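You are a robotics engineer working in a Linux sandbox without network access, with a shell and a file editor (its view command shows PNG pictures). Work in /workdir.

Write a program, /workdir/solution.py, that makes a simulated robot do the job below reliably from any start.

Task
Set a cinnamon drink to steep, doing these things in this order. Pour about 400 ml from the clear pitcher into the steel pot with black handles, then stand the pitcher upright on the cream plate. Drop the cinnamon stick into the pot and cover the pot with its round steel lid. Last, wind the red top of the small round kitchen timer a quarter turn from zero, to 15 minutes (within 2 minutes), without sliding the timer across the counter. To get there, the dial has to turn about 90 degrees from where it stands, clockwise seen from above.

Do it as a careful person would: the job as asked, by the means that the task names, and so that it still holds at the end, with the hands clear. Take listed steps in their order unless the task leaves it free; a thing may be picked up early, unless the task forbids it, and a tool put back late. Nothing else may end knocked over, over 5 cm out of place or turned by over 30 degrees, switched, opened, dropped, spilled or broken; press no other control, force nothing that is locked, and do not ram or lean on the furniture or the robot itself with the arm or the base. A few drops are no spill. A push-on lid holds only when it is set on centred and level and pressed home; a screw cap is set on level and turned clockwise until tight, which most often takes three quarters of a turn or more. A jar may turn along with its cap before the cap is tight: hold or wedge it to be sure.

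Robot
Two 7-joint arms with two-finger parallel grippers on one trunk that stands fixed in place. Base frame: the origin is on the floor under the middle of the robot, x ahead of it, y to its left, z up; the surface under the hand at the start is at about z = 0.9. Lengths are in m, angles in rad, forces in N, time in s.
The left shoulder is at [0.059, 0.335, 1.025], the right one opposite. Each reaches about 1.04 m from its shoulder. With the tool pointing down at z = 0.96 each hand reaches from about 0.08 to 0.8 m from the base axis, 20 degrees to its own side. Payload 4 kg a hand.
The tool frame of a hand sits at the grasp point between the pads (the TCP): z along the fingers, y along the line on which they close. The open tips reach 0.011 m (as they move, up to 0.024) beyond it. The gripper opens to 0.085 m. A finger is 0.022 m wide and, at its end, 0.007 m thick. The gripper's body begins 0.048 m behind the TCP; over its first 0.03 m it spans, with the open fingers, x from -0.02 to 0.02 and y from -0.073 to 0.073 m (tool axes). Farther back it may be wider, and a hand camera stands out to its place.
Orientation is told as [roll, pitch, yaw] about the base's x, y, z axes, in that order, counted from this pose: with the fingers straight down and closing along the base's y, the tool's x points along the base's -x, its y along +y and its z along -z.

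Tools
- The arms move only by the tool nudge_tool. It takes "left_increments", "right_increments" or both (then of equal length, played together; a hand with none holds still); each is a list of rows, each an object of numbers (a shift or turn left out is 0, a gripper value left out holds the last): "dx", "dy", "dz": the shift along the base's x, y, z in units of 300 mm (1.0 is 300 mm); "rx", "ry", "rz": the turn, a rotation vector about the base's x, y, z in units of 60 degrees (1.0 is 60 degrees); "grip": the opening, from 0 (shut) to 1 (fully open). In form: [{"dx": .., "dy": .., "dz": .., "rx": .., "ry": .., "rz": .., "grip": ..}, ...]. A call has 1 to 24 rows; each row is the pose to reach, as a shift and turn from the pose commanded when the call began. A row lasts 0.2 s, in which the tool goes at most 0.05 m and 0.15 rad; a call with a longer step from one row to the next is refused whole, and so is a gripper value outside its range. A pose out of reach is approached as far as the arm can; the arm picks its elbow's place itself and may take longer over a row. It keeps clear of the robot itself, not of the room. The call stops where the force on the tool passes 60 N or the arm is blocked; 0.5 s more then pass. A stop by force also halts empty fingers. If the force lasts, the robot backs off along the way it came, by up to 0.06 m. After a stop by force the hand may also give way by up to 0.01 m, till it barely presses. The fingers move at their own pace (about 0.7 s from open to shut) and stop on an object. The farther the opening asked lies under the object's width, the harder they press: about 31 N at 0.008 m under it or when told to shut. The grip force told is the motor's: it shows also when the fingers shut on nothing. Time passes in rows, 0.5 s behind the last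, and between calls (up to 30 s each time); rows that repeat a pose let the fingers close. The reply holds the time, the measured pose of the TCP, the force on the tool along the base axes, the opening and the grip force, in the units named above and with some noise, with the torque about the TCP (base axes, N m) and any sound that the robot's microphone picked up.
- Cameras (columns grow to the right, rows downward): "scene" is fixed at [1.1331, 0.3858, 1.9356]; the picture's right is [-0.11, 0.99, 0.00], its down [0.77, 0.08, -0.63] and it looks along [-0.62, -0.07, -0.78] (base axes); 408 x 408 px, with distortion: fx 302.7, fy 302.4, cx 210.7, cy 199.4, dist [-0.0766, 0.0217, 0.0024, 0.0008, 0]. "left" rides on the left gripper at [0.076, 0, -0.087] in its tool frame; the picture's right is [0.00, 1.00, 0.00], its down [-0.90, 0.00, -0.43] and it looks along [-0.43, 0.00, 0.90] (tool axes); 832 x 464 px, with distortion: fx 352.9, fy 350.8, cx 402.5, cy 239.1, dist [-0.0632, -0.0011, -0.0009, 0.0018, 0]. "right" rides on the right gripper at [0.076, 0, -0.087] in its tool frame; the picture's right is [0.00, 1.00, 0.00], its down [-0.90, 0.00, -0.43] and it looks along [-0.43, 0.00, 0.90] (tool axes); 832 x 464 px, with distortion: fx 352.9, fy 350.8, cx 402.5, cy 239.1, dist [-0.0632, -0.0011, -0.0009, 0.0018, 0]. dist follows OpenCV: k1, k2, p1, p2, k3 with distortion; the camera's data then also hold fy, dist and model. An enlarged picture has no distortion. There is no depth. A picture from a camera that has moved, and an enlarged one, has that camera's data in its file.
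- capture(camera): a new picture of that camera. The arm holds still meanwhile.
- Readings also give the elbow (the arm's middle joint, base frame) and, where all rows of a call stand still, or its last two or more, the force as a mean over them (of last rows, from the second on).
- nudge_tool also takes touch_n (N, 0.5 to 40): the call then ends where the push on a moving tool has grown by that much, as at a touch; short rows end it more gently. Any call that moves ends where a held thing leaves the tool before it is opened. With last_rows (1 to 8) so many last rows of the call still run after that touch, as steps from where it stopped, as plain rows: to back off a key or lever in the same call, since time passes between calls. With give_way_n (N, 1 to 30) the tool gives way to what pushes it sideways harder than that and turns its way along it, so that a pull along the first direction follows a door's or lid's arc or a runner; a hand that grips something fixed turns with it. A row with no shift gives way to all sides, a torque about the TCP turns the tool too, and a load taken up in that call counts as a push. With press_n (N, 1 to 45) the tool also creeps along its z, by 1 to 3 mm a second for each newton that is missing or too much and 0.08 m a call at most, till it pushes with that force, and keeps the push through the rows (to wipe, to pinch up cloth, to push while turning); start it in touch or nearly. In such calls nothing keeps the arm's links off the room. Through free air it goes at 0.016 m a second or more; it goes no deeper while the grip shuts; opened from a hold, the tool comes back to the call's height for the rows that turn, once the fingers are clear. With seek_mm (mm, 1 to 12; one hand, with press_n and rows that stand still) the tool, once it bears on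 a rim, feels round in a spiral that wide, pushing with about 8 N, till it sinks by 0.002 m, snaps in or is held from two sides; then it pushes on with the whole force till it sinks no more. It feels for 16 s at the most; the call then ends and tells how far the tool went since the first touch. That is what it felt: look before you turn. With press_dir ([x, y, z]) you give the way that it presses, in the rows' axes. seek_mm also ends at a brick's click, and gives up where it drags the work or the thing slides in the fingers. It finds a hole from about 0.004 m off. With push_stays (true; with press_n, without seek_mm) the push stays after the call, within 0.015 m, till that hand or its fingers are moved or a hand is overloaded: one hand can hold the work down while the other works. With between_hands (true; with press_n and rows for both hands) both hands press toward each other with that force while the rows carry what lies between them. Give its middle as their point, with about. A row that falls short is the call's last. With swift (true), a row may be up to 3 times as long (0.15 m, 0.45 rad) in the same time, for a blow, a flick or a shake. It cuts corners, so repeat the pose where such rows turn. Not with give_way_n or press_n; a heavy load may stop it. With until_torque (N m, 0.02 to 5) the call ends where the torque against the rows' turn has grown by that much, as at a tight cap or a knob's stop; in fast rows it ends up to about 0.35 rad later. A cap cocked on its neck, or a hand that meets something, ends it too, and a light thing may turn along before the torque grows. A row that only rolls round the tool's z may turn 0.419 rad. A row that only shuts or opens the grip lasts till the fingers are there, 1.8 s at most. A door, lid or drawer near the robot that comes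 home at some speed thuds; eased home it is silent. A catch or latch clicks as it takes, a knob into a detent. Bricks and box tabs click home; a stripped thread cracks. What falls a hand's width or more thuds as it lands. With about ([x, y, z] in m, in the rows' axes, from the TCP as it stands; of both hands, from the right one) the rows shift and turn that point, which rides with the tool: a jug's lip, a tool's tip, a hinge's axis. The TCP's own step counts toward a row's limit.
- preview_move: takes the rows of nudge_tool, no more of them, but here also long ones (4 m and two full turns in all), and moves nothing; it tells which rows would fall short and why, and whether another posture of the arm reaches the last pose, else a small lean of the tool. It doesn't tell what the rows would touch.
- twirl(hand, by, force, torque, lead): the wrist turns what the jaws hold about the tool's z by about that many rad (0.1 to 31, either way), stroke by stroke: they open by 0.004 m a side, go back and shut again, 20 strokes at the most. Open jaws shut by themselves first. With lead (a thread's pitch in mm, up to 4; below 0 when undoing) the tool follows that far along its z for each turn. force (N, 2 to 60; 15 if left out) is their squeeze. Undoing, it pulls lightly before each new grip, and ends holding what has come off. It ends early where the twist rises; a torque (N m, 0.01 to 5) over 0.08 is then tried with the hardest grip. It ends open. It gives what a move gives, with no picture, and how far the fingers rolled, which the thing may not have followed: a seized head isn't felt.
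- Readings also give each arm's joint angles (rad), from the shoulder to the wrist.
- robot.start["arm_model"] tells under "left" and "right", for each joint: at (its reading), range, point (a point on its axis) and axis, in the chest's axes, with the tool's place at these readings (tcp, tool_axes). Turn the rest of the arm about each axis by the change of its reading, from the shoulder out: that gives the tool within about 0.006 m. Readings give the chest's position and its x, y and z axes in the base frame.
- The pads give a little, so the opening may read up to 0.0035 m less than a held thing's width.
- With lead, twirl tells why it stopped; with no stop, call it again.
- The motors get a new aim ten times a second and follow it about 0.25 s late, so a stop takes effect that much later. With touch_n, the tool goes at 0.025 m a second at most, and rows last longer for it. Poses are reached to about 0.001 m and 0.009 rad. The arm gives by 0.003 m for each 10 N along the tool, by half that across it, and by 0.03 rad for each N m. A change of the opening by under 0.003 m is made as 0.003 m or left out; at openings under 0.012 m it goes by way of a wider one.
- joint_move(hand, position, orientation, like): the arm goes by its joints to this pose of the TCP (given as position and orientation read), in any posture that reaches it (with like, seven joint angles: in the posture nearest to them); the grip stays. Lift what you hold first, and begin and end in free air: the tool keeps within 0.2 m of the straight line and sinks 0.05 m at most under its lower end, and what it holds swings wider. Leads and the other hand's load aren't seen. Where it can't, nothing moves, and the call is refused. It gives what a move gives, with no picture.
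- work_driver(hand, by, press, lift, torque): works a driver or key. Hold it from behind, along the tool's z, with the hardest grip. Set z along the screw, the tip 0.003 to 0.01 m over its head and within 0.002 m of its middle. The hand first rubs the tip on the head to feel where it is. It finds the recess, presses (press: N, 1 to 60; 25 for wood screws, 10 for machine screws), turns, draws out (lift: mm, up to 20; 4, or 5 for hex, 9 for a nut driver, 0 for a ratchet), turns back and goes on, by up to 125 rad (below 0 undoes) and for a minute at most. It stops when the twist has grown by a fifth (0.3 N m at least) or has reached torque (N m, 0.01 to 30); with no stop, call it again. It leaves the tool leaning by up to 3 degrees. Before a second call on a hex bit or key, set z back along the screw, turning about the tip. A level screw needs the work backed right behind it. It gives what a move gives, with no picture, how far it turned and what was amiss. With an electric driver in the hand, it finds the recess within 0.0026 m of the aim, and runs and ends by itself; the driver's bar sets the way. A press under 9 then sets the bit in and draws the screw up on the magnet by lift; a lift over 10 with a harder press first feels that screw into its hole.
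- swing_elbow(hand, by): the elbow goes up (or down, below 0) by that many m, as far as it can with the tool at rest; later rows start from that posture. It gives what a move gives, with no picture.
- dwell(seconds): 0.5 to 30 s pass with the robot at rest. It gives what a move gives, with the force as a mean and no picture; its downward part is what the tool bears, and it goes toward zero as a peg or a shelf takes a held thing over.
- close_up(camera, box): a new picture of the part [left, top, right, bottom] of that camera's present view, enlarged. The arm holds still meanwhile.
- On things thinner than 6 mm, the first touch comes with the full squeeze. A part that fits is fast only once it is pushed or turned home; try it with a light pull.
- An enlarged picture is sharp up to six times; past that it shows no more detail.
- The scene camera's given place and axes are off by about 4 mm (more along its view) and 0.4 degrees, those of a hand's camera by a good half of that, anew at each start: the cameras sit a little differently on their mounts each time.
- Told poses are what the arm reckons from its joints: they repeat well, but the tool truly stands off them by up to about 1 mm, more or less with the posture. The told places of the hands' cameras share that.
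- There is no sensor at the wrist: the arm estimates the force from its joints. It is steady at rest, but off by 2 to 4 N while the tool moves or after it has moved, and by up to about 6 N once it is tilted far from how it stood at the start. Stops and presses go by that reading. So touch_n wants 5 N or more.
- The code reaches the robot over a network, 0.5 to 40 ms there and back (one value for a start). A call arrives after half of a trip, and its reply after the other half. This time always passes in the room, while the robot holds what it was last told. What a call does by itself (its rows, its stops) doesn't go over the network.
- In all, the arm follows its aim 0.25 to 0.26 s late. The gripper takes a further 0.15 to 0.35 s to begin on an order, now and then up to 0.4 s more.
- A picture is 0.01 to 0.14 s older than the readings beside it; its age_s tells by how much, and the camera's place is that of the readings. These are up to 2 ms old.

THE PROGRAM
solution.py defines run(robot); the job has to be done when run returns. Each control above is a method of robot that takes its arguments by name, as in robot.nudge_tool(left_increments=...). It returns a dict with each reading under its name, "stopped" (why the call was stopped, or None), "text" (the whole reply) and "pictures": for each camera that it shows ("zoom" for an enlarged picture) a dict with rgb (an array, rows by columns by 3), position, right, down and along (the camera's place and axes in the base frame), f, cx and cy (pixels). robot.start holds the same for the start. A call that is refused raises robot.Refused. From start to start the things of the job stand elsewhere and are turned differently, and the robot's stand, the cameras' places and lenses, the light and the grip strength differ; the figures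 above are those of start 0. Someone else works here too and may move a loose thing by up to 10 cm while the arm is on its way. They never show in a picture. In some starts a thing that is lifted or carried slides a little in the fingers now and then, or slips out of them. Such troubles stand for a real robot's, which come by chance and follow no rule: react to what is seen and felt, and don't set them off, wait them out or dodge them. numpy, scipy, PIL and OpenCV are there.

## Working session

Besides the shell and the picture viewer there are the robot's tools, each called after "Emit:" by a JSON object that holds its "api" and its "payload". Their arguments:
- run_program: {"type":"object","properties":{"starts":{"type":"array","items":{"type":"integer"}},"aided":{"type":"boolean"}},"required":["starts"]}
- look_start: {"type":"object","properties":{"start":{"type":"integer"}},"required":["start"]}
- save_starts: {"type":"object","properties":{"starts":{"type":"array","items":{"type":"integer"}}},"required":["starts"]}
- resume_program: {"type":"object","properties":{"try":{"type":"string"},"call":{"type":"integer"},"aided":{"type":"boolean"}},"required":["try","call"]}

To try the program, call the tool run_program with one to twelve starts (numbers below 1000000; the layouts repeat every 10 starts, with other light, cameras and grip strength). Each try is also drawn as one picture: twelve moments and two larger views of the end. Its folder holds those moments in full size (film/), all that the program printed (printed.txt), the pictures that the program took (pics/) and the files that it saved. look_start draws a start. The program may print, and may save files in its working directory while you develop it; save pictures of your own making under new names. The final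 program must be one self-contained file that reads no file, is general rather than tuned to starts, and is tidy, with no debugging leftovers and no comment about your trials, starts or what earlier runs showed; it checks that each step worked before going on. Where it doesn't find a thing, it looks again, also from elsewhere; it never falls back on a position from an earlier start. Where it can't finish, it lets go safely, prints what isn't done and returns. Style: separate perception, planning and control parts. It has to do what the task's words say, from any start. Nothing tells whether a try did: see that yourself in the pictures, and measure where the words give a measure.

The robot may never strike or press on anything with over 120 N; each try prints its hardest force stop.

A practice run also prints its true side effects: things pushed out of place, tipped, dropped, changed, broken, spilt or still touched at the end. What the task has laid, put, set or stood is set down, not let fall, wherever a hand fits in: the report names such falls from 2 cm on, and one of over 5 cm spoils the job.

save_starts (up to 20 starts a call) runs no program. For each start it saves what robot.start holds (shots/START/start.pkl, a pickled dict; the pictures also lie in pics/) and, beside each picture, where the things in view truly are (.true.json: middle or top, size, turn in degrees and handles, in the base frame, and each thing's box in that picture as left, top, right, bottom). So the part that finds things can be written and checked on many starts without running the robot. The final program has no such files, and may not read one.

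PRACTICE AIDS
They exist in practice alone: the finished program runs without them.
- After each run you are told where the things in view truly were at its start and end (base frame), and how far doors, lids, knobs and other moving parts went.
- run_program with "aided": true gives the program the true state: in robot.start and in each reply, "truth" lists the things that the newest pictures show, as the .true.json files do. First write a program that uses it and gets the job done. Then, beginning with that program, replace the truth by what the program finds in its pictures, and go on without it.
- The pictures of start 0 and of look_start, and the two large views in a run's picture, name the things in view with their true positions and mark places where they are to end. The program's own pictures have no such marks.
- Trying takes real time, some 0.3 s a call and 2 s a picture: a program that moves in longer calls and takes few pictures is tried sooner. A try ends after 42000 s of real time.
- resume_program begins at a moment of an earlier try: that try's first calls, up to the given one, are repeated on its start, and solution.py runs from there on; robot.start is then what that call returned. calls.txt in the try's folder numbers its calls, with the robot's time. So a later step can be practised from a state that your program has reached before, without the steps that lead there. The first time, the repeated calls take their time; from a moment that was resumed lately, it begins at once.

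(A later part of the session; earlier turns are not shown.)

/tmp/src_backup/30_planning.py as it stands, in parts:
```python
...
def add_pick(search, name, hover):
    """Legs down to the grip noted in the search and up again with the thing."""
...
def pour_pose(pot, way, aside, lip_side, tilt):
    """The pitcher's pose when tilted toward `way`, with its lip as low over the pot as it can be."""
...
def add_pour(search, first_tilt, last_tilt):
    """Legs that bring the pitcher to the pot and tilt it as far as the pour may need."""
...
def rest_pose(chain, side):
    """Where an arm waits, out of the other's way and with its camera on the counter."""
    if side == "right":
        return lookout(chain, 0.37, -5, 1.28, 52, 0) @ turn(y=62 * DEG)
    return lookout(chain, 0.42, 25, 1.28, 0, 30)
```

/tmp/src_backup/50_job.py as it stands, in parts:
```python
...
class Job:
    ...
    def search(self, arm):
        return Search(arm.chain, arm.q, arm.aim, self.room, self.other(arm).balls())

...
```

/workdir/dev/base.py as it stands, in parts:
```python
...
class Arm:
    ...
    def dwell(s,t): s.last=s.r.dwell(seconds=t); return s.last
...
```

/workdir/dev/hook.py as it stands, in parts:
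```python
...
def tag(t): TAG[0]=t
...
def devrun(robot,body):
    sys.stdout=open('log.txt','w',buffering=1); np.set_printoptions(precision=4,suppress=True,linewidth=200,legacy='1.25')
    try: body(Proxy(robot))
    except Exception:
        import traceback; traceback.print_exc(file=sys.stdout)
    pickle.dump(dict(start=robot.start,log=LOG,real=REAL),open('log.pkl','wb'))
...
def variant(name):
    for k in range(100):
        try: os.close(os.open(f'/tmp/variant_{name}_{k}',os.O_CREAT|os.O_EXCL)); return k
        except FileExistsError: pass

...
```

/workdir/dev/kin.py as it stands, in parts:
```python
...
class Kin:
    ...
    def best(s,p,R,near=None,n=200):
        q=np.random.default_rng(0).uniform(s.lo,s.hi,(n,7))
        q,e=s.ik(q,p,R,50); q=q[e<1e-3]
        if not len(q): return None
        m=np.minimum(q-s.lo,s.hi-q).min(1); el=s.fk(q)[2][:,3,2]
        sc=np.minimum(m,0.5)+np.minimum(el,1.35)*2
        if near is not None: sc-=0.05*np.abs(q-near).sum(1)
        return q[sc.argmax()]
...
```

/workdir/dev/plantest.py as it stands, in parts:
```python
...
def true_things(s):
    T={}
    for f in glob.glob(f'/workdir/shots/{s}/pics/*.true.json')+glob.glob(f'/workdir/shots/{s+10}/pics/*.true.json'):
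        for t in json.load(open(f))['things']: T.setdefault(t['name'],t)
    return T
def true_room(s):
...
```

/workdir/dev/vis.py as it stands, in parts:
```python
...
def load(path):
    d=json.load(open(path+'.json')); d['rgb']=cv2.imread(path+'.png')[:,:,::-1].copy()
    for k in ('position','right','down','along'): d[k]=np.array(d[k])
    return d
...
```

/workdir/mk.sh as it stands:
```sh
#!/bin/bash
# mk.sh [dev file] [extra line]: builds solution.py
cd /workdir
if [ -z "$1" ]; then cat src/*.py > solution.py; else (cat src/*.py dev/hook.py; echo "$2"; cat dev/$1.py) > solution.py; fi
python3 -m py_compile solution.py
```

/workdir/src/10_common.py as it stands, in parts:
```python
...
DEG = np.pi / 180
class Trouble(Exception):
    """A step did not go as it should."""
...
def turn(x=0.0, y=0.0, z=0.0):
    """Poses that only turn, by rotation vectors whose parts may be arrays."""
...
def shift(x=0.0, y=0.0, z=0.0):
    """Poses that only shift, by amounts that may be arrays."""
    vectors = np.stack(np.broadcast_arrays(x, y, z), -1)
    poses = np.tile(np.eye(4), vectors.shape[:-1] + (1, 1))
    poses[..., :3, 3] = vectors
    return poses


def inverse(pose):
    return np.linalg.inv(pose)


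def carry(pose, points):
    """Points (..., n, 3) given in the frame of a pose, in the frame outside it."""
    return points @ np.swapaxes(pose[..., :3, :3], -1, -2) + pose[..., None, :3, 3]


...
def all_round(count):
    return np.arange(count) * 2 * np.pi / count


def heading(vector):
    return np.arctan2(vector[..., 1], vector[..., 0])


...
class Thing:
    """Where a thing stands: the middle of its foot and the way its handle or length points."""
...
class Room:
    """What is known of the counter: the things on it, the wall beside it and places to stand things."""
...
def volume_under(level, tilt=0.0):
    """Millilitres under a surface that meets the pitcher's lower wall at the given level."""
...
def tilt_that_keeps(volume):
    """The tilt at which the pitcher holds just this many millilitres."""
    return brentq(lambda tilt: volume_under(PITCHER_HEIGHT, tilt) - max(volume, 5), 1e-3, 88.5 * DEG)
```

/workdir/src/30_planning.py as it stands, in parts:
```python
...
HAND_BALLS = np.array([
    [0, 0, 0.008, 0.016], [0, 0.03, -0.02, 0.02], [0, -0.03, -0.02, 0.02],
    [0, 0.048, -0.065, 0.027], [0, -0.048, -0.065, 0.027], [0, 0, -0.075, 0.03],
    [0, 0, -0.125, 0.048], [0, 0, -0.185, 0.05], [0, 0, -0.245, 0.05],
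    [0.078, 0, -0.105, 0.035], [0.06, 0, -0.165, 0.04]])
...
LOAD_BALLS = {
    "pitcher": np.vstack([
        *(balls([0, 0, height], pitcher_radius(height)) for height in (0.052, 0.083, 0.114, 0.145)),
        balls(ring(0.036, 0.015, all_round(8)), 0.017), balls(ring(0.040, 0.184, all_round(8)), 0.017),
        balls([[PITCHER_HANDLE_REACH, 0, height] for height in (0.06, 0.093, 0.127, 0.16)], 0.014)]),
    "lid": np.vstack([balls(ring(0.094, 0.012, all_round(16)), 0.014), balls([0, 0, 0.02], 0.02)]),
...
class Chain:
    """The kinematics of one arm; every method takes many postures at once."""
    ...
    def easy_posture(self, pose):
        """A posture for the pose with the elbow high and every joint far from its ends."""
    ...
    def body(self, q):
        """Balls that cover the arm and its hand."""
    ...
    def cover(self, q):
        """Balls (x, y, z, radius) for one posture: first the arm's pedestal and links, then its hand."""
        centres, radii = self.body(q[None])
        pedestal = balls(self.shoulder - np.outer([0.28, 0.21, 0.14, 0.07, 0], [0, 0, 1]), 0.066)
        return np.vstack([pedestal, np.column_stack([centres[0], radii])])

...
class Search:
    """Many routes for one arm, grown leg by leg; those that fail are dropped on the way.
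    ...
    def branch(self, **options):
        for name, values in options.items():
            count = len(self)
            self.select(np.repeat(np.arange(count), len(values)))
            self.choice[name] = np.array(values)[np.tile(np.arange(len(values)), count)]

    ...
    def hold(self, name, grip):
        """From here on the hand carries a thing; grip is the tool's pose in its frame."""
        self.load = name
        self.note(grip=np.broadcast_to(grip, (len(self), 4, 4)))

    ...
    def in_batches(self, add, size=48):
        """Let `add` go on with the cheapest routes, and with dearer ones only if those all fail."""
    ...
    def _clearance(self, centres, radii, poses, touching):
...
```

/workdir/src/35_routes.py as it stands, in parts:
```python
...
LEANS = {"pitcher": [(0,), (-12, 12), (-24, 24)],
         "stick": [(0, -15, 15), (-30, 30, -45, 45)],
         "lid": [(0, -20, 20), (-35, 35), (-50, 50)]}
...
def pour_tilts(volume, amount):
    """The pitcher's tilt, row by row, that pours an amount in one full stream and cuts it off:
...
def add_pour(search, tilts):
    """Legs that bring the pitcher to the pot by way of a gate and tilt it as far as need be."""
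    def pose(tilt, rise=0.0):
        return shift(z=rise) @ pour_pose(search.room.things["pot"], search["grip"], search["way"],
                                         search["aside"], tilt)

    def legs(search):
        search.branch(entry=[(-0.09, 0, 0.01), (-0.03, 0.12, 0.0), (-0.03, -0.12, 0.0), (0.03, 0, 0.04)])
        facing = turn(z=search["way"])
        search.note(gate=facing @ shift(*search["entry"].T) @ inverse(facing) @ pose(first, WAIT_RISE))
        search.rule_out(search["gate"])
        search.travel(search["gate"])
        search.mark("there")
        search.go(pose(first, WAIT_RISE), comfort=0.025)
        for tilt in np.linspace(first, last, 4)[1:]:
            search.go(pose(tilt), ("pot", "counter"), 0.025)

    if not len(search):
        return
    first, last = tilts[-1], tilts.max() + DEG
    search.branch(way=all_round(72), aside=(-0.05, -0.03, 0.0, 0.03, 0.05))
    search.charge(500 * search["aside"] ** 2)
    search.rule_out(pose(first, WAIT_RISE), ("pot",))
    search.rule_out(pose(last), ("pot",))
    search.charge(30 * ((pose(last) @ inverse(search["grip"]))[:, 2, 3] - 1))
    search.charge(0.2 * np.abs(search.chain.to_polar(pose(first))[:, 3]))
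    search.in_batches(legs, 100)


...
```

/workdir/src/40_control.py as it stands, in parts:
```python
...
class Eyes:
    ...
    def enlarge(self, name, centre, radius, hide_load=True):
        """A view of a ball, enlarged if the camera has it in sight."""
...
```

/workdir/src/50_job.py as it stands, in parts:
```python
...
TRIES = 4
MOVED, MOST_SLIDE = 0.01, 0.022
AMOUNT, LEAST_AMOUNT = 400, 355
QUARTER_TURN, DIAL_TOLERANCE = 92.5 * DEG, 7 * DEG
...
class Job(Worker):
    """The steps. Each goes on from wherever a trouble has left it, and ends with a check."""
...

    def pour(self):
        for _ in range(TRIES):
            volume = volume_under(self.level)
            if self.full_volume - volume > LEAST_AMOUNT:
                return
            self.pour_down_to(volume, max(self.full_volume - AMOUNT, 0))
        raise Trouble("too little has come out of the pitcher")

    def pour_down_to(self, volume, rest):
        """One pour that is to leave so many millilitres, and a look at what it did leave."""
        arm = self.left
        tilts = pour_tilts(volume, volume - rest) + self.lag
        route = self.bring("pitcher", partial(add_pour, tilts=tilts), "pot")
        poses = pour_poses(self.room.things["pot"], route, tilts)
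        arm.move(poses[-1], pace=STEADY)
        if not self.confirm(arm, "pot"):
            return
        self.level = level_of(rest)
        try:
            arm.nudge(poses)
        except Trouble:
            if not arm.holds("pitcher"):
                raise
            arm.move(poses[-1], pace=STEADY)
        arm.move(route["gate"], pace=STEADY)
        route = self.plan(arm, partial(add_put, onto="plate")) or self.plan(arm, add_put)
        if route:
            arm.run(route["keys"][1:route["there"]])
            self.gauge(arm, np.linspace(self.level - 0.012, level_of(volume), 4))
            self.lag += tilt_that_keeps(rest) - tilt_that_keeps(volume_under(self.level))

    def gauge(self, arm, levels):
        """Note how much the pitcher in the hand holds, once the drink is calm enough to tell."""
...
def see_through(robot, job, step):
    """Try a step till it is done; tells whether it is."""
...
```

```bash
cd /workdir && python3 - <<'E'
import cv2,numpy as np,json
d='runs/038_start228/pics/'
fs=['046_left','063_left','069_left','090_left','096_left','116_left']
ims=[]
for f in fs:
    m=cv2.imread(d+f+'.png'); j=json.load(open(d+f+'.json')); print(f,j['position'],j['right'],j['along'])
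    for x in range(0,832,50): cv2.line(m,(x,0),(x,8),(0,255,255),1)
    cv2.putText(m,f,(5,30),0,.8,(0,255,0),2); ims.append(m)
cv2.imwrite('/tmp/o.png',np.vstack([np.hstack(ims[i:i+2]) for i in range(0,6,2)]))
E
cat dev/ptest.py dev/plantest.py | head -80
```

```text
046_left [0.2864, 0.136, 1.2357] [-0.9389, -0.3443, -0.0062] [-0.0737, 0.2185, -0.973]
063_left [0.6087, 0.6473, 1.2435] [0.5183, -0.4306, 0.7389] [0.4003, -0.6415, -0.6545]
069_left [0.6616, 0.7595, 1.241] [0.5099, -0.4274, 0.7466] [0.4037, -0.6473, -0.6465]
090_left [0.5881, 0.6664, 1.2081] [0.3859, -0.321, 0.8649] [0.4919, -0.7216, -0.4873]
096_left [0.6404, 0.7778, 1.2061] [0.3735, -0.3153, 0.8724] [0.4995, -0.7241, -0.4756]
116_left [0.6092, 0.241, 1.2082] [0.3446, -0.9388, -0.0004] [-0.2189, -0.0799, -0.9725]
exec(open('/workdir/dev/plantest.py').read().split("if __name__")[0])
exec(open('/workdir/src/20_perception.py').read())
def load_survey(d):
    D=pickle.load(open(d+'/log.pkl','rb')); st=D['start']
    C={s:Chain(st,s) for s in('left','right')}
    cams=dict(left=Camera((0.002,0.005)),right=Camera((0.002,0.005)),scene=Camera((0.004,0.007)))
    def pose(s):
        P=shift(*st[s+'_position']); P[:3,:3]=Rotation.from_euler('xyz',st[s+'_orientation']).as_matrix()@np.diag([-1,1,-1]); return P
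    log=[dict(cam=c,pic=p,L=(np.array(st['left_joint angles']),pose('left'),0.085),R=(np.array(st['right_joint angles']),pose('right'),0.085)) for c,p in st['pictures'].items() if c!='scene']+D['log']
    views=[]
    for e in log:
        v=View(e['pic'],cams[e['cam']]); v.name=e['cam']
        for s,k in(('left','L'),('right','R')):
            q,P,o=e[k]
            if s==e['cam']: v.block_fingers(P,o)
            else:
                c,r=C[s].body(q[None]); v.block_balls(np.c_[c[0],r])
        views.append(v)
    for n,c in cams.items(): learn_wood(c,[v for v in views if v.name==n])
    return views,cams,true_room(int(d.split('start')[1])%10).things
def draw(v,outlines=(),mask=True):
    m=v.rgb[:,:,::-1].clip(0,255).astype(np.uint8).copy()
    if mask: m[v.blocked<90,0]=160
    for o in outlines:
        px,d=v.project(o)
        for p in px[d>0]: cv2.circle(m,(int(p[0]*16),int(p[1]*16)),8,(0,255,0),-1,cv2.LINE_AA,4)
    return m
def tile(ims,cols,out='/workdir/pics/t.png',w=640,h=357):
    T=[]
    for m in ims:
        s=min(w/m.shape[1],h/m.shape[0]); m=cv2.resize(m,None,fx=s,fy=s,interpolation=cv2.INTER_AREA); t=np.zeros((h,w,3),np.uint8); t[:m.shape[0],:m.shape[1]]=m[:h,:w]; T.append(t)
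    while len(T)%cols: T.append(T[0]*0)
    cv2.imwrite(out,np.vstack([np.hstack(T[k:k+cols]) for k in range(0,len(T),cols)]))
import sys,pickle,json,time,glob
exec(open('/workdir/src/10_common.py').read()); exec(open('/workdir/src/30_planning.py').read()); exec(open('/workdir/src/35_routes.py').read())
np.set_printoptions(precision=3,suppress=True,linewidth=170)
def true_things(s):
    T={}
    for f in glob.glob(f'/workdir/shots/{s}/pics/*.true.json')+glob.glob(f'/workdir/shots/{s+10}/pics/*.true.json'):
        for t in json.load(open(f))['things']: T.setdefault(t['name'],t)
    return T
def true_room(s):
    T=true_things(s); R=Room()
    for n,k in dict(pitcher='plastic pitcher',pot='steel pot',plate='plastic plate',stick='cinnamon stick',lid='steel pot lid',timer='kitchen timer',disc='pitcher lid',crock='utensil crock').items():
        if k not in T: continue
        t=T[k]; x,y,_=t['centre']; yaw=t['yaw']*DEG
        if n=='pitcher':
            d=turn(z=yaw)[:2,:2]@[0.0195,-0.002]; x+=d[0]; y+=d[1]; yaw+=170*DEG
        R.things[n]=Thing(x,y,0.9,yaw)
    return R
if __name__=='__main__':
    for s in [0,1,2,4,5,6,7,8,9]:
        print(s,{k:np.round(v.xy,2).tolist() for k,v in true_room(s).things.items() if k in('disc','crock','pot')})
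    for v in (1100,1000,900,800,700,600,500,400,300,200): print(v,tilt_that_keeps(v)/DEG)
    print([ (l,round(volume_under(l))) for l in (.1,.118,.13,.15,.2)])
```

View /tmp/o.png

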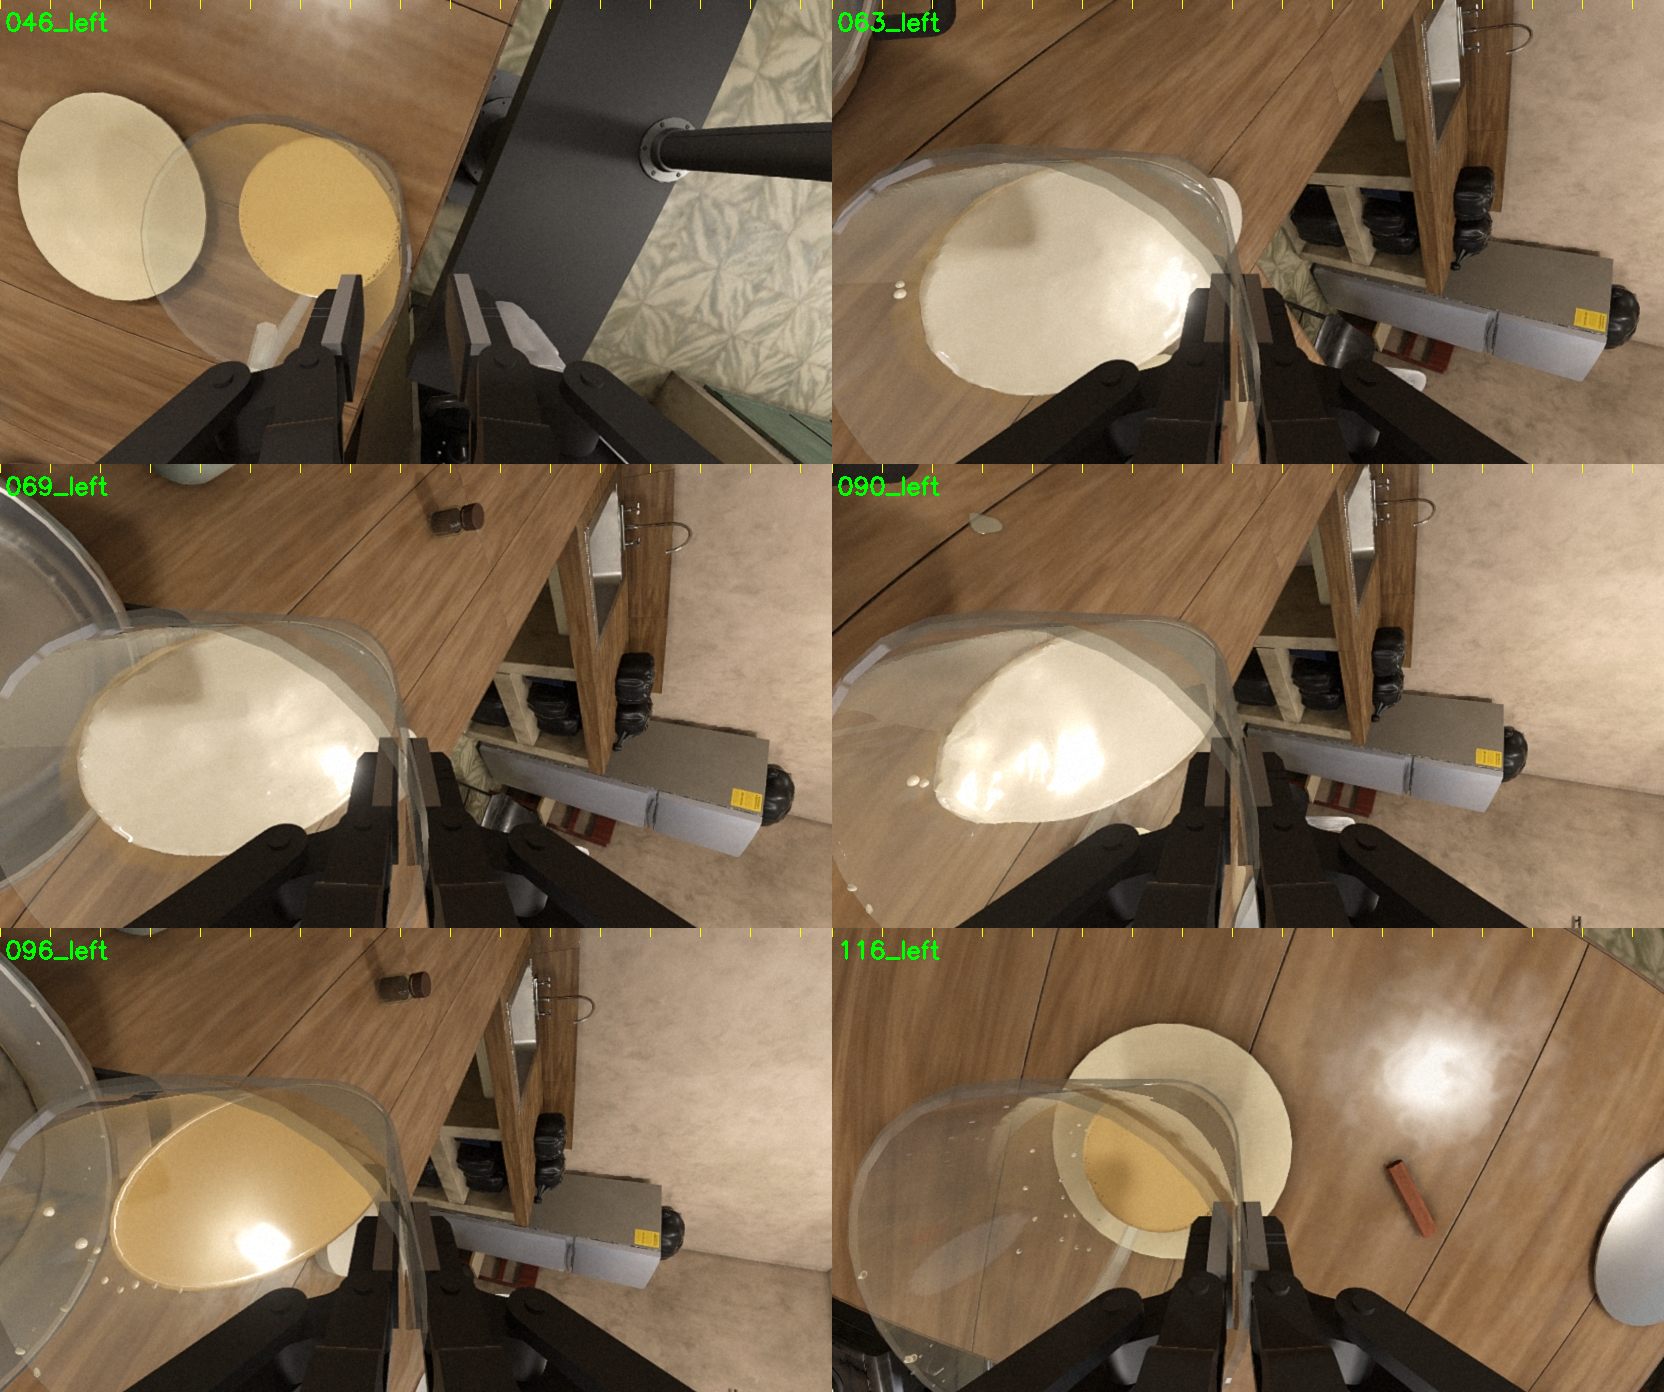

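```bash
cd /workdir && ls -la runs/*/log.pkl | awk '{print $5,$9}' | tr '\n' ';'; echo; grep -h survey runs/037_start108/log.txt; grep -hE "come_to left pitcher|pour plan" runs/037*/log.txt runs/033*/log.txt; python3 - <<'E'
exec(open('/workdir/dev/plantest.py').read().split("if __name__")[0])
R=true_room(8); print({k:(round(v.x,3),round(v.y,3),round(v.yaw/DEG)) for k,v in R.things.items()}); print(true_things(8).get('utensil crock'))
for v,a in((875,400),(570,95),(538,63),(538,30),(875,300)):
    t=pour_tilts(v,a); print(v,a,'peak',t.max()/DEG,'static',tilt_that_keeps(v-a)/DEG,'brink',tilt_that_keeps(v)/DEG)
E
```

```text
63248 runs/012_start6/log.pkl;13105401 runs/013_start0/log.pkl;12605033 runs/014_start1/log.pkl;12604323 runs/014_start10/log.pkl;12605327 runs/014_start12/log.pkl;12604310 runs/014_start16/log.pkl;12604321 runs/014_start17/log.pkl;12604317 runs/014_start18/log.pkl;12606198 runs/014_start2/log.pkl;12604313 runs/014_start4/log.pkl;12604313 runs/014_start5/log.pkl;12604321 runs/014_start6/log.pkl;12604320 runs/014_start8/log.pkl;12604317 runs/014_start9/log.pkl;36306888 runs/016_start106/log.pkl;13774494 runs/016_start116/log.pkl;36306889 runs/016_start126/log.pkl;36308115 runs/016_start136/log.pkl;13774477 runs/016_start26/log.pkl;13774500 runs/016_start36/log.pkl;36308126 runs/016_start46/log.pkl;36308619 runs/016_start56/log.pkl;36309965 runs/016_start66/log.pkl;29019504 runs/016_start76/log.pkl;36306890 runs/016_start86/log.pkl;36306868 runs/016_start96/log.pkl;39891288 runs/023_start20/log.pkl;13774938 runs/023_start24/log.pkl;39891259 runs/023_start25/log.pkl;32530113 runs/028_start25/log.pkl;40671264 runs/032_start62/log.pkl;40670938 runs/032_start69/log.pkl;40668847 runs/032_start77/log.pkl;
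   0.0-  76.6 survey  level 0.1196 wall 0.905 spots 282 pot(0.5998 0.7763 0.900 y318) plate(0.5381 0.2709 0.900 y0) lid(0.5495 -0.2456 0.900 y0) disc(0.7874 0.3798 0.900 y0) timer(0.3625 -0.2064 0.900 y81) stick(0.5665 0.0530 0.900 y52) pitcher(0.3223 0.1920 0.900 y90) crock(0.8360 0.7840 0.900 y0)
  81.4-  87.1 come_to left pitcher True lean 0 ar 110 side 1 cost 5.26
pour plan (4.39674673996796, 149.99999999999997, 0.05, array([-0.03,  0.12,  0.  ]))
  98.3- 103.5 come_to left pitcher True lean 0 ar 40 side 1 cost 2.30
pour plan (1.4494384119921253, 160.0, 0.0, array([-0.09,  0.  ,  0.01]))
  82.2-  88.2 come_to left pitcher True lean 0 ar -110 side 1 cost 2.98
pour plan (2.136049906475661, 149.99999999999997, 0.03, array([-0.03,  0.12,  0.  ]))
  78.4-  84.2 come_to left pitcher True lean 0 ar -110 side 1 cost 2.39
pour plan (1.4280168296006976, 135.0, 0.0, array([-0.09,  0.  ,  0.01]))
 107.5- 111.3 come_to left pitcher True lean 0 ar -110 side 1 cost 2.19
pour plan (1.3858213702143674, 135.0, 0.0, array([-0.09,  0.  ,  0.01]))
  94.5-  98.7 come_to left pitcher True lean 0 ar -110 side 1 cost 3.30
pour plan (2.463515881352878, 160.0, 0.03, array([-0.03,  0.12,  0.  ]))
  99.1- 103.4 come_to left pitcher True lean 0 ar -110 side 1 cost 2.57
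pour plan (1.6139883128046164, 155.0, 0.0, array([-0.03,  0.12,  0.  ]))
 124.6- 127.7 come_to left pitcher True lean 12 ar 60 side -1 cost 2.91
  80.3-  85.4 come_to left pitcher True lean 0 ar -110 side 1 cost 2.28
pour plan (1.4386714216710363, 155.0, 0.0, array([-0.09,  0.  ,  0.01]))
  93.3-  98.3 come_to left pitcher True lean 0 ar -85 side 1 cost 4.00
pour plan (3.0765022378637426, 160.0, 0.05, array([-0.03,  0.12,  0.  ]))
 104.6- 110.1 come_to left pitcher True lean 0 ar 40 side 1 cost 2.30
pour plan (1.4367886607682694, 155.0, 0.0, array([-0.09,  0.  ,  0.01]))
  82.5-  88.5 come_to left pitcher True lean 0 ar -110 side 1 cost 2.94
pour plan (2.0937321377171183, 149.99999999999997, 0.03, array([-0.03,  0.12,  0.  ]))
  79.5-  85.7 come_to left pitcher True lean 0 ar -110 side 1 cost 2.38
pour plan (1.4251394629513996, 135.0, 0.0, array([-0.09,  0.  ,  0.01]))
 100.5- 104.9 come_to left pitcher True lean 0 ar -110 side 1 cost 3.31
pour plan (2.484163321093611, 160.0, 0.03, array([-0.03,  0.12,  0.  ]))
  99.0- 103.7 come_to left pitcher True lean 0 ar -110 side 1 cost 2.54
pour plan (1.5894098934879934, 155.0, 0.0, array([-0.03,  0.12,  0.  ]))
 125.4- 128.8 come_to left pitcher True lean 12 ar 60 side -1 cost 2.91
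  81.6-  87.7 come_to left pitcher True lean 0 ar -85 side 1 cost 4.05
pour plan (3.1260120629757697, 160.0, 0.05, array([-0.03,  0.12,  0.  ]))
  81.6-  87.2 come_to left pitcher True lean 0 ar -110 side 1 cost 2.92
pour plan (2.072215067055623, 149.99999999999997, 0.03, array([-0.03,  0.12,  0.  ]))
 147.8- 154.5 come_to left pitcher True lean 0 ar -110 side 1 cost 2.92
pour plan (2.071159571363086, 149.99999999999997, 0.03, array([-0.03,  0.12,  0.  ]))
  76.4-  82.1 come_to left pitcher True lean 0 ar -110 side 1 cost 2.39
pour plan (1.4285914343454302, 135.0, 0.0, array([-0.09,  0.  ,  0.01]))
  84.5-  92.1 come_to left pitcher True lean 12 ar 110 side 1 cost 3.77
pour plan (2.6293322259629646, 140.0, 0.03, array([-0.03,  0.12,  0.  ]))
  78.0-  82.9 come_to left pitcher True lean 0 ar -85 side 1 cost 4.21
pour plan (3.281505402178273, 160.0, 0.05, array([-0.03,  0.12,  0.  ]))
 108.6- 112.0 come_to left pitcher True lean 0 ar -85 side 1 cost 4.06
pour plan (3.255829675762166, 160.0, 0.05, array([-0.03,  0.12,  0.  ]))
  81.9-  88.7 come_to left pitcher True lean 12 ar 110 side 1 cost 3.91
pour plan (2.778051713482561, 140.0, 0.03, array([-0.03,  0.12,  0.  ]))
{'pitcher': (np.float64(0.32), np.float64(0.19), 89), 'pot': (0.601, 0.777, 139), 'plate': (0.538, 0.271, -179), 'stick': (0.566, 0.053, -128), 'lid': (0.548, -0.245, 15), 'timer': (0.361, -0.206, 170)}
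None
875 400 peak 73.99117022783386 static 69.8294156691752 brink 57.39844992546287
570 95 peak 72.4938709945746 static 69.8294156691752 brink 67.13878707843048
538 63 peak 72.12789027889698 static 69.8294156691752 brink 68.04005861725624
538 30 peak 70.56346107920182 static 68.88877240137256 brink 68.04005861725624
875 300 peak 70.75008595772033 static 66.99814453650711 brink 57.39844992546287
```

```bash
cd /workdir && cat > dev/lean8.py <<'E'
import sys
src=open('/workdir/dev/plantest.py').read().split("if __name__")[0]
exec(src)
import itertools
st=pickle.load(open('/workdir/shots/8/start.pkl','rb'))
CL,CR=Chain(st,'left'),Chain(st,'right')
def rest(ch,side):
    p=rest_pose(ch,side); return ch.easy_posture(p),p
ql,pl=rest(CL,'left'); qr,pr=rest(CR,'right'); others=CR.cover(qr)
tilts=pour_tilts(875,400)
def room(seed):
    g=np.random.default_rng(seed); R=true_room(8); R.wall_y=0.905-0.004*(seed%2)
    R.things['pot']=Thing(.5997+g.normal()*.001,.7763+g.normal()*.001,.9,(139+g.normal()*2)*DEG)
    R.things['pitcher']=Thing(.3223,.192,.9,(90+g.normal()*3)*DEG)
    R.things['crock']=Thing(.836+g.integers(-1,2)*.004,.784+g.integers(-1,2)*.004); R.things['disc']=Thing(.787,.38)
    return R
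ob=Search.branch
OPT={}
def br(self,**kw):
    if 'way' in kw: kw={**kw,**OPT}
    ob(self,**kw)
Search.branch=br
def plan(R,leans):
    S=Search(CL,ql,pl,R,others); add_pick(S,'pitcher',leans); n=len(S); add_pour(S,tilts); return S,n
if __name__=='__main__':
  for name,opt in dict(base={},fine=dict(way=all_round(144)),aside=dict(aside=(-.05,-.03,0,.03,.05,.06)),both=dict(way=all_round(144),aside=(-.06,-.045,-.025,0,.025,.045,.06))).items():
    OPT=opt; out=[]; t=time.time()
    for seed in range(10):
        S,n=plan(room(seed),(0,)); r=S.best(); out.append(r and f"{r['way']/DEG:.1f}/{r['aside']}/{r['around']/DEG:.0f}/{r['cost']:.1f}")
    print(name,'%.1fs'%((time.time()-t)/10),out)
E
python3 dev/lean8.py
```

```text
base 0.6s ['150.0/0.05/110/5.4', None, '150.0/0.05/-110/5.2', None, '150.0/0.05/110/5.4', None, None, None, '150.0/0.05/110/5.0', None]
fine 0.7s ['150.0/0.05/110/5.4', None, '150.0/0.05/-110/5.2', None, '150.0/0.05/110/5.4', '152.5/0.05/110/5.1', None, None, '152.5/0.05/110/4.9', '152.5/0.05/110/5.2']
aside 0.8s ['150.0/0.06/110/5.2', '150.0/0.06/-110/5.6', '155.0/0.06/-110/5.2', '150.0/0.06/110/5.4', '150.0/0.06/110/5.2', '155.0/0.06/110/5.0', '150.0/0.06/110/5.2', '150.0/0.06/-110/5.5', '150.0/0.05/110/5.0', '155.0/0.06/110/5.1']
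both 1.2s ['152.5/0.06/110/5.1', '152.5/0.06/-110/5.4', '152.5/0.06/-110/5.0', '152.5/0.06/110/5.3', '152.5/0.06/110/5.0', '152.5/0.06/110/5.0', '152.5/0.06/110/5.0', '152.5/0.06/-110/5.3', '152.5/0.06/110/4.9', '152.5/0.06/110/4.9']
```

```bash
cd /workdir; cat > /tmp/l2.py <<'E'
exec(open('/workdir/dev/lean8.py').read().split("if __name__=='__main__':\n  for")[0])
for name,opt,dw in (('base+4',{},.004),('base+8',{},.008),('fine+4',dict(way=all_round(144)),.004),('fine+8',dict(way=all_round(144)),.008),('fine+12',dict(way=all_round(144)),.012)):
    OPT=opt; out=[]; t=time.time()
    for seed in range(10):
        R=room(seed); R.wall_y+=dw
        S,n=plan(R,(0,)); r=S.best(); out.append(r and f"{r['way']/DEG:.1f}/{r['aside']}/{r['around']/DEG:.0f}/{r['cost']:.1f}")
    print(name,'%.1fs'%((time.time()-t)/10),out)
# which balls are nearest
OPT=dict(way=all_round(144)); R=room(0); S,n=plan(R,(0,)); r=S.best()
for tilt in (tilts[-1],tilts.max()+DEG):
    P=pour_pose(R.things['pot'],r['grip'],r['way'],r['aside'],np.array(tilt))
    c=carry(P,HAND_BALLS[:,:3]); print(tilt/DEG,'hand y+r',c[:,1]+HAND_BALLS[:,3])
    L=LOAD_BALLS['pitcher']; c=carry(P@inverse(r['grip']),L[:,:3]); print(' load y+r',(c[:,1]+L[:,3]).max(),'crock',(np.linalg.norm(c[:,:2]-R.things['crock'].xy,axis=1)-L[:,3]).min(), c[(np.linalg.norm(c[:,:2]-R.things['crock'].xy,axis=1)-L[:,3]).argmin()])
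c,rad=CL.body(r['q'][None]); print(c[0][:,1]+rad)
E
python3 /tmp/l2.py
```

```text
base+4 0.6s ['150.0/0.05/110/5.2', None, '150.0/0.05/-110/5.0', None, '150.0/0.05/110/5.2', '150.0/0.05/110/5.0', '150.0/0.05/110/5.3', None, '150.0/0.05/110/4.8', None]
base+8 0.6s ['150.0/0.05/110/5.0', None, '150.0/0.05/-110/4.9', None, '150.0/0.05/110/5.0', '150.0/0.05/110/4.9', '150.0/0.05/110/5.1', '150.0/0.05/-110/5.5', '150.0/0.05/110/4.7', '150.0/0.05/110/5.0']
fine+4 0.8s ['150.0/0.05/110/5.2', None, '150.0/0.05/-110/5.0', None, '150.0/0.05/110/5.2', '152.5/0.05/110/5.0', '150.0/0.05/110/5.3', None, '150.0/0.05/110/4.8', '152.5/0.05/110/5.1']
fine+8 0.8s ['150.0/0.05/110/5.0', None, '150.0/0.05/-110/4.9', None, '150.0/0.05/110/5.0', '150.0/0.05/110/4.9', '150.0/0.05/110/5.1', '150.0/0.05/-110/5.5', '150.0/0.05/110/4.7', '150.0/0.05/110/5.0']
fine+12 0.7s ['150.0/0.05/110/5.0', None, '150.0/0.05/-110/4.8', '147.5/0.05/110/5.5', '150.0/0.05/110/5.0', '150.0/0.05/110/4.7', '150.0/0.05/110/5.0', '150.0/0.05/-110/5.3', '150.0/0.05/110/4.6', '150.0/0.05/110/4.8']
47.39844992546287 hand y+r [0.683 0.687 0.707 0.705 0.737 0.727 0.764 0.788 0.81  0.811 0.823]
 load y+r 0.7460305824436986 crock 0.1257661186654571 [0.73  0.643 1.047]
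74.99117022783386 hand y+r [0.702 0.715 0.723 0.742 0.754 0.756 0.798 0.829 0.858 0.843 0.861]
 load y+r 0.7521526648145893 crock 0.1251066021873154 [0.739 0.638 1.052]
[0.46  0.529 0.598 0.667 0.724 0.782 0.839 0.897 0.702 0.715 0.723 0.742 0.754 0.756 0.798 0.829 0.858 0.843 0.861]
```

```bash
cd /workdir && cat > /tmp/l3.py <<'E'
exec(open('/workdir/dev/lean8.py').read().split("if __name__=='__main__':\n  for")[0])
R=room(1); S=Search(CL,ql,pl,R,others); add_pick(S,'pitcher',(0,)); print(S['around']/DEG,S['side'],S['cost'])
grip=S['grip'][list(np.round(S['around']/DEG)).index(110)]
def clear(P,only):
    R2=Room({k:v for k,v in R.things.items() if k==only},R.wall_y if only=='wall' else 9)
    s=Search(CL,ql,pl,R2,others); s.hold('pitcher',grip)
    wrist=carry(P,np.array([[0,0,-CL.hand_length]]))
    c=np.vstack([carry(P,HAND_BALLS[:,:3]),wrist]); return s._clearance(c[None],np.r_[HAND_BALLS[:,3],.058],P[None],('counter',))[0]
for aside in (0,.03,.05):
  for way in range(140,185,5):
    o=[]
    for tilt,rise in ((tilts[-1],.01),(tilts.max()+DEG,0)):
        P=shift(z=rise)@pour_pose(R.things['pot'],grip,way*DEG,aside,np.array(tilt))
        wrist=carry(P,np.array([[0,0,-CL.hand_length]]))[0]
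        lip=(P@inverse(grip)@turn(z=heading(-grip[:2,3]))@shift(.055,0,.2))[2,3]
        o.append('wall %.3f crock %.3f slack %.3f lip %.3f'%(clear(P,'wall'),clear(P,'crock'),CL.span-np.linalg.norm(wrist-CL.shoulder),lip))
    print(aside,way,' | '.join(o))
E
python3 /tmp/l3.py
```

```text
[ -40.  -60.  110.   40.  -85.   85.   60. -110. -110.   60.] [-1 -1  1 -1 -1  1 -1 -1  1  1] [0.838 0.859 0.872 0.878 0.887 0.908 0.917 0.925 0.96  0.971]
0 140 wall 0.009 crock -0.018 slack -0.042 lip 1.112 | wall -0.062 crock 0.006 slack 0.018 lip 1.035
0 145 wall 0.015 crock -0.028 slack -0.034 lip 1.110 | wall -0.048 crock -0.004 slack 0.036 lip 1.034
0 150 wall 0.021 crock -0.038 slack -0.029 lip 1.115 | wall -0.034 crock -0.019 slack 0.052 lip 1.036
0 155 wall 0.028 crock -0.046 slack -0.022 lip 1.114 | wall -0.018 crock -0.031 slack 0.068 lip 1.035
0 160 wall 0.033 crock -0.047 slack -0.013 lip 1.107 | wall -0.002 crock -0.038 slack 0.085 lip 1.033
0 165 wall 0.029 crock -0.043 slack -0.001 lip 1.095 | wall 0.010 crock -0.039 slack 0.101 lip 1.033
0 170 wall 0.023 crock -0.049 slack 0.009 lip 1.085 | wall 0.012 crock -0.051 slack 0.117 lip 1.033
0 175 wall 0.017 crock -0.051 slack 0.015 lip 1.085 | wall 0.011 crock -0.051 slack 0.131 lip 1.033
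0 180 wall 0.011 crock -0.051 slack 0.020 lip 1.085 | wall 0.011 crock -0.051 slack 0.145 lip 1.033
0.03 140 wall 0.029 crock 0.011 slack -0.017 lip 1.116 | wall -0.042 crock 0.027 slack 0.046 lip 1.037
0.03 145 wall 0.037 crock 0.001 slack -0.008 lip 1.112 | wall -0.026 crock 0.020 slack 0.064 lip 1.034
0.03 150 wall 0.045 crock -0.011 slack -0.002 lip 1.114 | wall -0.010 crock 0.010 slack 0.081 lip 1.036
0.03 155 wall 0.054 crock -0.020 slack 0.004 lip 1.113 | wall 0.007 crock -0.005 slack 0.098 lip 1.035
0.03 160 wall 0.060 crock -0.030 slack 0.008 lip 1.116 | wall 0.024 crock -0.021 slack 0.113 lip 1.036
0.03 165 wall 0.057 crock -0.039 slack 0.014 lip 1.115 | wall 0.038 crock -0.031 slack 0.129 lip 1.036
0.03 170 wall 0.051 crock -0.045 slack 0.022 lip 1.108 | wall 0.041 crock -0.038 slack 0.144 lip 1.034
0.03 175 wall 0.046 crock -0.040 slack 0.032 lip 1.097 | wall 0.041 crock -0.041 slack 0.157 lip 1.033
0.03 180 wall 0.041 crock -0.048 slack 0.040 lip 1.086 | wall 0.041 crock -0.051 slack 0.169 lip 1.033
0.05 140 wall 0.039 crock 0.030 slack -0.001 lip 1.119 | wall -0.032 crock 0.045 slack 0.065 lip 1.035
0.05 145 wall 0.048 crock 0.018 slack 0.006 lip 1.120 | wall -0.015 crock 0.034 slack 0.082 lip 1.037
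0.05 150 wall 0.058 crock 0.007 slack 0.015 lip 1.116 | wall 0.003 crock 0.025 slack 0.100 lip 1.037
0.05 155 wall 0.068 crock -0.005 slack 0.021 lip 1.117 | wall 0.022 crock 0.013 slack 0.117 lip 1.036
0.05 160 wall 0.076 crock -0.014 slack 0.027 lip 1.115 | wall 0.040 crock -0.003 slack 0.134 lip 1.036
0.05 165 wall 0.074 crock -0.026 slack 0.030 lip 1.119 | wall 0.055 crock -0.018 slack 0.149 lip 1.036
0.05 170 wall 0.070 crock -0.033 slack 0.034 lip 1.119 | wall 0.059 crock -0.031 slack 0.163 lip 1.038
0.05 175 wall 0.065 crock -0.038 slack 0.041 lip 1.114 | wall 0.060 crock -0.036 slack 0.177 lip 1.036
0.05 180 wall 0.061 crock -0.048 slack 0.048 lip 1.105 | wall 0.061 crock -0.039 slack 0.189 lip 1.034
```

```bash
cd /workdir && python3 - <<'E'
p='src/35_routes.py'; s=open(p).read()
s=s.replace("search.branch(way=all_round(72), aside=(-0.05, -0.03, 0.0, 0.03, 0.05))","search.branch(way=all_round(144), aside=(-0.056, -0.048, -0.03, 0.0, 0.03, 0.048, 0.056))")
s=s.replace("search.in_batches(legs, 100)","search.in_batches(legs, 200)")
open(p,'w').write(s)
p='src/50_job.py'; s=open(p).read()
s=s.replace("AMOUNT, LEAST_AMOUNT = 400, 355","AMOUNT, TOP_UP_AMOUNT, LEAST_AMOUNT = 400, 375, 355")
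old=s[s.index("    def pour(self):"):s.index("    def pour_down_to")]
new='''    def pour(self):
        """The first pour is to give it all. A lighter pitcher hangs back less in the fingers, so
        a top-up aims low, and only one that falls short makes the next tilt farther."""
        for _ in range(TRIES):
            volume = volume_under(self.level)
            given = self.full_volume - volume
            if given > LEAST_AMOUNT:
                return
            self.pour_down_to(volume, max(self.full_volume - (TOP_UP_AMOUNT if given else AMOUNT), 0))
        raise Trouble("too little has come out of the pitcher")

'''
s=s.replace(old,new)
s=s.replace('''            self.lag += tilt_that_keeps(rest) - tilt_that_keeps(volume_under(self.level))
''','''            if volume < self.full_volume:
                self.lag += tilt_that_keeps(rest) - tilt_that_keeps(volume_under(self.level))
''')
open(p,'w').write(s)
E
cat > /tmp/l4.py <<'E'
exec(open('/workdir/dev/lean8.py').read().split("if __name__=='__main__':\n  for")[0])
out=[]; t=time.time()
for seed in range(30):
    S,n=plan(room(seed),(0,)); r=S.best(); out.append(r and f"{r['way']/DEG:.1f}/{r['aside']}/{r['around']/DEG:.0f}/{r['cost']:.1f}")
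print('%.1fs'%((time.time()-t)/30),out)
import re
for f in sorted(glob.glob('/workdir/runs/03[237]*/log.txt')):
    l=[x for x in open(f) if ' survey ' in x][0]; s=int(f.split('start')[1].split('/')[0])
    R=Room({n:Thing(float(x),float(y),.9,float(a)*DEG) for n,x,y,a in re.findall(r'(\w+)\((\S+) (\S+) \S+ y(\S+)\)',l)},float(re.search(r'wall (\S+)',l)[1]))
    t=time.time(); S,n=plan(R,(0,)); r=S.best(); print(s,'%.1fs'%(time.time()-t),r and f"{r['way']/DEG:.1f}/{r['aside']}/{r['around']/DEG:.0f}/{r['cost']:.1f} {r['entry']}")
E
python3 /tmp/l4.py
```

```text
1.1s ['152.5/0.056/110/5.0', None, '152.5/0.056/-110/5.0', '152.5/0.056/110/5.4', '152.5/0.056/110/5.0', '152.5/0.056/110/4.9', '152.5/0.056/110/5.1', '152.5/0.056/-110/5.5', '152.5/0.056/110/4.8', '152.5/0.056/110/4.9', '152.5/0.056/110/4.7', '152.5/0.056/110/5.4', '152.5/0.056/110/5.1', '152.5/0.056/110/5.4', '152.5/0.056/-110/5.0', '155.0/0.056/110/4.8', '152.5/0.056/110/5.2', None, '152.5/0.056/-110/4.8', '152.5/0.056/110/5.3', '152.5/0.056/110/5.3', '152.5/0.056/110/5.4', '152.5/0.056/110/5.0', '152.5/0.056/-110/5.3', '152.5/0.056/110/5.1', None, '152.5/0.048/110/4.6', '152.5/0.056/-110/5.1', '152.5/0.056/110/5.3', '152.5/0.056/110/5.2']
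101 4.0s 152.5/0.0/40/2.3 [-0.09  0.    0.01]
60 3.0s 152.5/0.03/-110/2.9 [-0.03  0.12  0.  ]
62 2.9s 132.5/0.0/-110/2.4 [-0.09  0.    0.01]
64 3.0s 162.5/0.03/-110/3.3 [-0.03  0.12  0.  ]
65 2.7s 155.0/0.0/-110/2.6 [-0.03  0.12  0.  ]
68 1.0s 150.0/0.056/110/5.4 [-0.03  0.12  0.  ]
69 2.8s 157.5/0.048/-110/4.1 [-0.03  0.12  0.  ]
77 4.0s 147.5/0.0/-110/2.2 [-0.09  0.    0.01]
78 1.2s 152.5/0.056/110/5.2 [-0.03  0.12  0.  ]
111 4.4s 152.5/0.0/40/2.3 [-0.09  0.    0.01]
70 3.0s 152.5/0.03/-110/2.9 [-0.03  0.12  0.  ]
72 2.7s 132.5/0.0/-110/2.4 [-0.09  0.    0.01]
74 2.7s 162.5/0.03/-110/3.3 [-0.03  0.12  0.  ]
75 2.3s 155.0/0.0/-110/2.6 [-0.03  0.12  0.  ]
79 2.6s 160.0/0.048/-85/4.0 [-0.03  0.12  0.  ]
80 3.3s 152.5/0.03/-110/2.9 [-0.03  0.12  0.  ]
82 2.9s 132.5/0.0/-110/2.4 [-0.09  0.    0.01]
88 1.2s 152.5/0.056/110/5.1 [-0.03  0.12  0.  ]
89 2.8s 157.5/0.048/-110/4.1 [-0.03  0.12  0.  ]
98 1.1s 152.5/0.056/110/5.3 [-0.03  0.12  0.  ]
108 1.1s 152.5/0.056/110/5.0 [-0.03  0.12  0.  ]
121 4.4s 152.5/0.0/40/2.3 [-0.09  0.    0.01]
90 3.2s 152.5/0.03/-110/3.0 [-0.03  0.12  0.  ]
92 3.3s 132.5/0.0/-110/2.4 [-0.09  0.    0.01]
94 2.9s 162.5/0.03/-110/3.3 [-0.03  0.12  0.  ]
95 2.3s 155.0/0.0/-110/2.6 [-0.03  0.12  0.  ]
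97 3.8s 147.5/0.0/-110/2.2 [-0.09  0.    0.01]
99 2.6s 160.0/0.048/-85/4.0 [-0.03  0.12  0.  ]
```

```bash
cd /workdir; rm -f /tmp/variant_*; cat > dev/x_pour.py <<'E'
def body(robot):
    global AMOUNT
    k=variant('p3')%5; print('variant',k)
    if k in (2,3): AMOUNT=335
    if k==4: AMOUNT=290
    if k==3: LEANS['pitcher']=[(-12,12)]
    job=Job(robot)
    if see_through(robot,job,job.survey):
        see_through(robot,job,job.pour)
        if job.left.load:
            job.left.dwell(0.5); job.gauge(job.left,np.linspace(0.05,0.09,4))
            pot=job.room.things['pot']; tag('spill')
            job.eyes.enlarge('scene',np.array([pot.x,pot.y,0.93]),0.3); job.eyes.enlarge('right',np.array([pot.x,pot.y,0.93]),0.3)
_pp=pour_poses
def pour_poses(pot,route,tilts):
    print('pour tilts',tilts.max()/DEG,'way',route['way']/DEG,'aside',route['aside'],'grip',route['grip'][:3,3]); return _pp(pot,route,tilts)
def run(robot): devrun(robot,body)
E
./mk.sh x_pour
```

```text
(no output)
```

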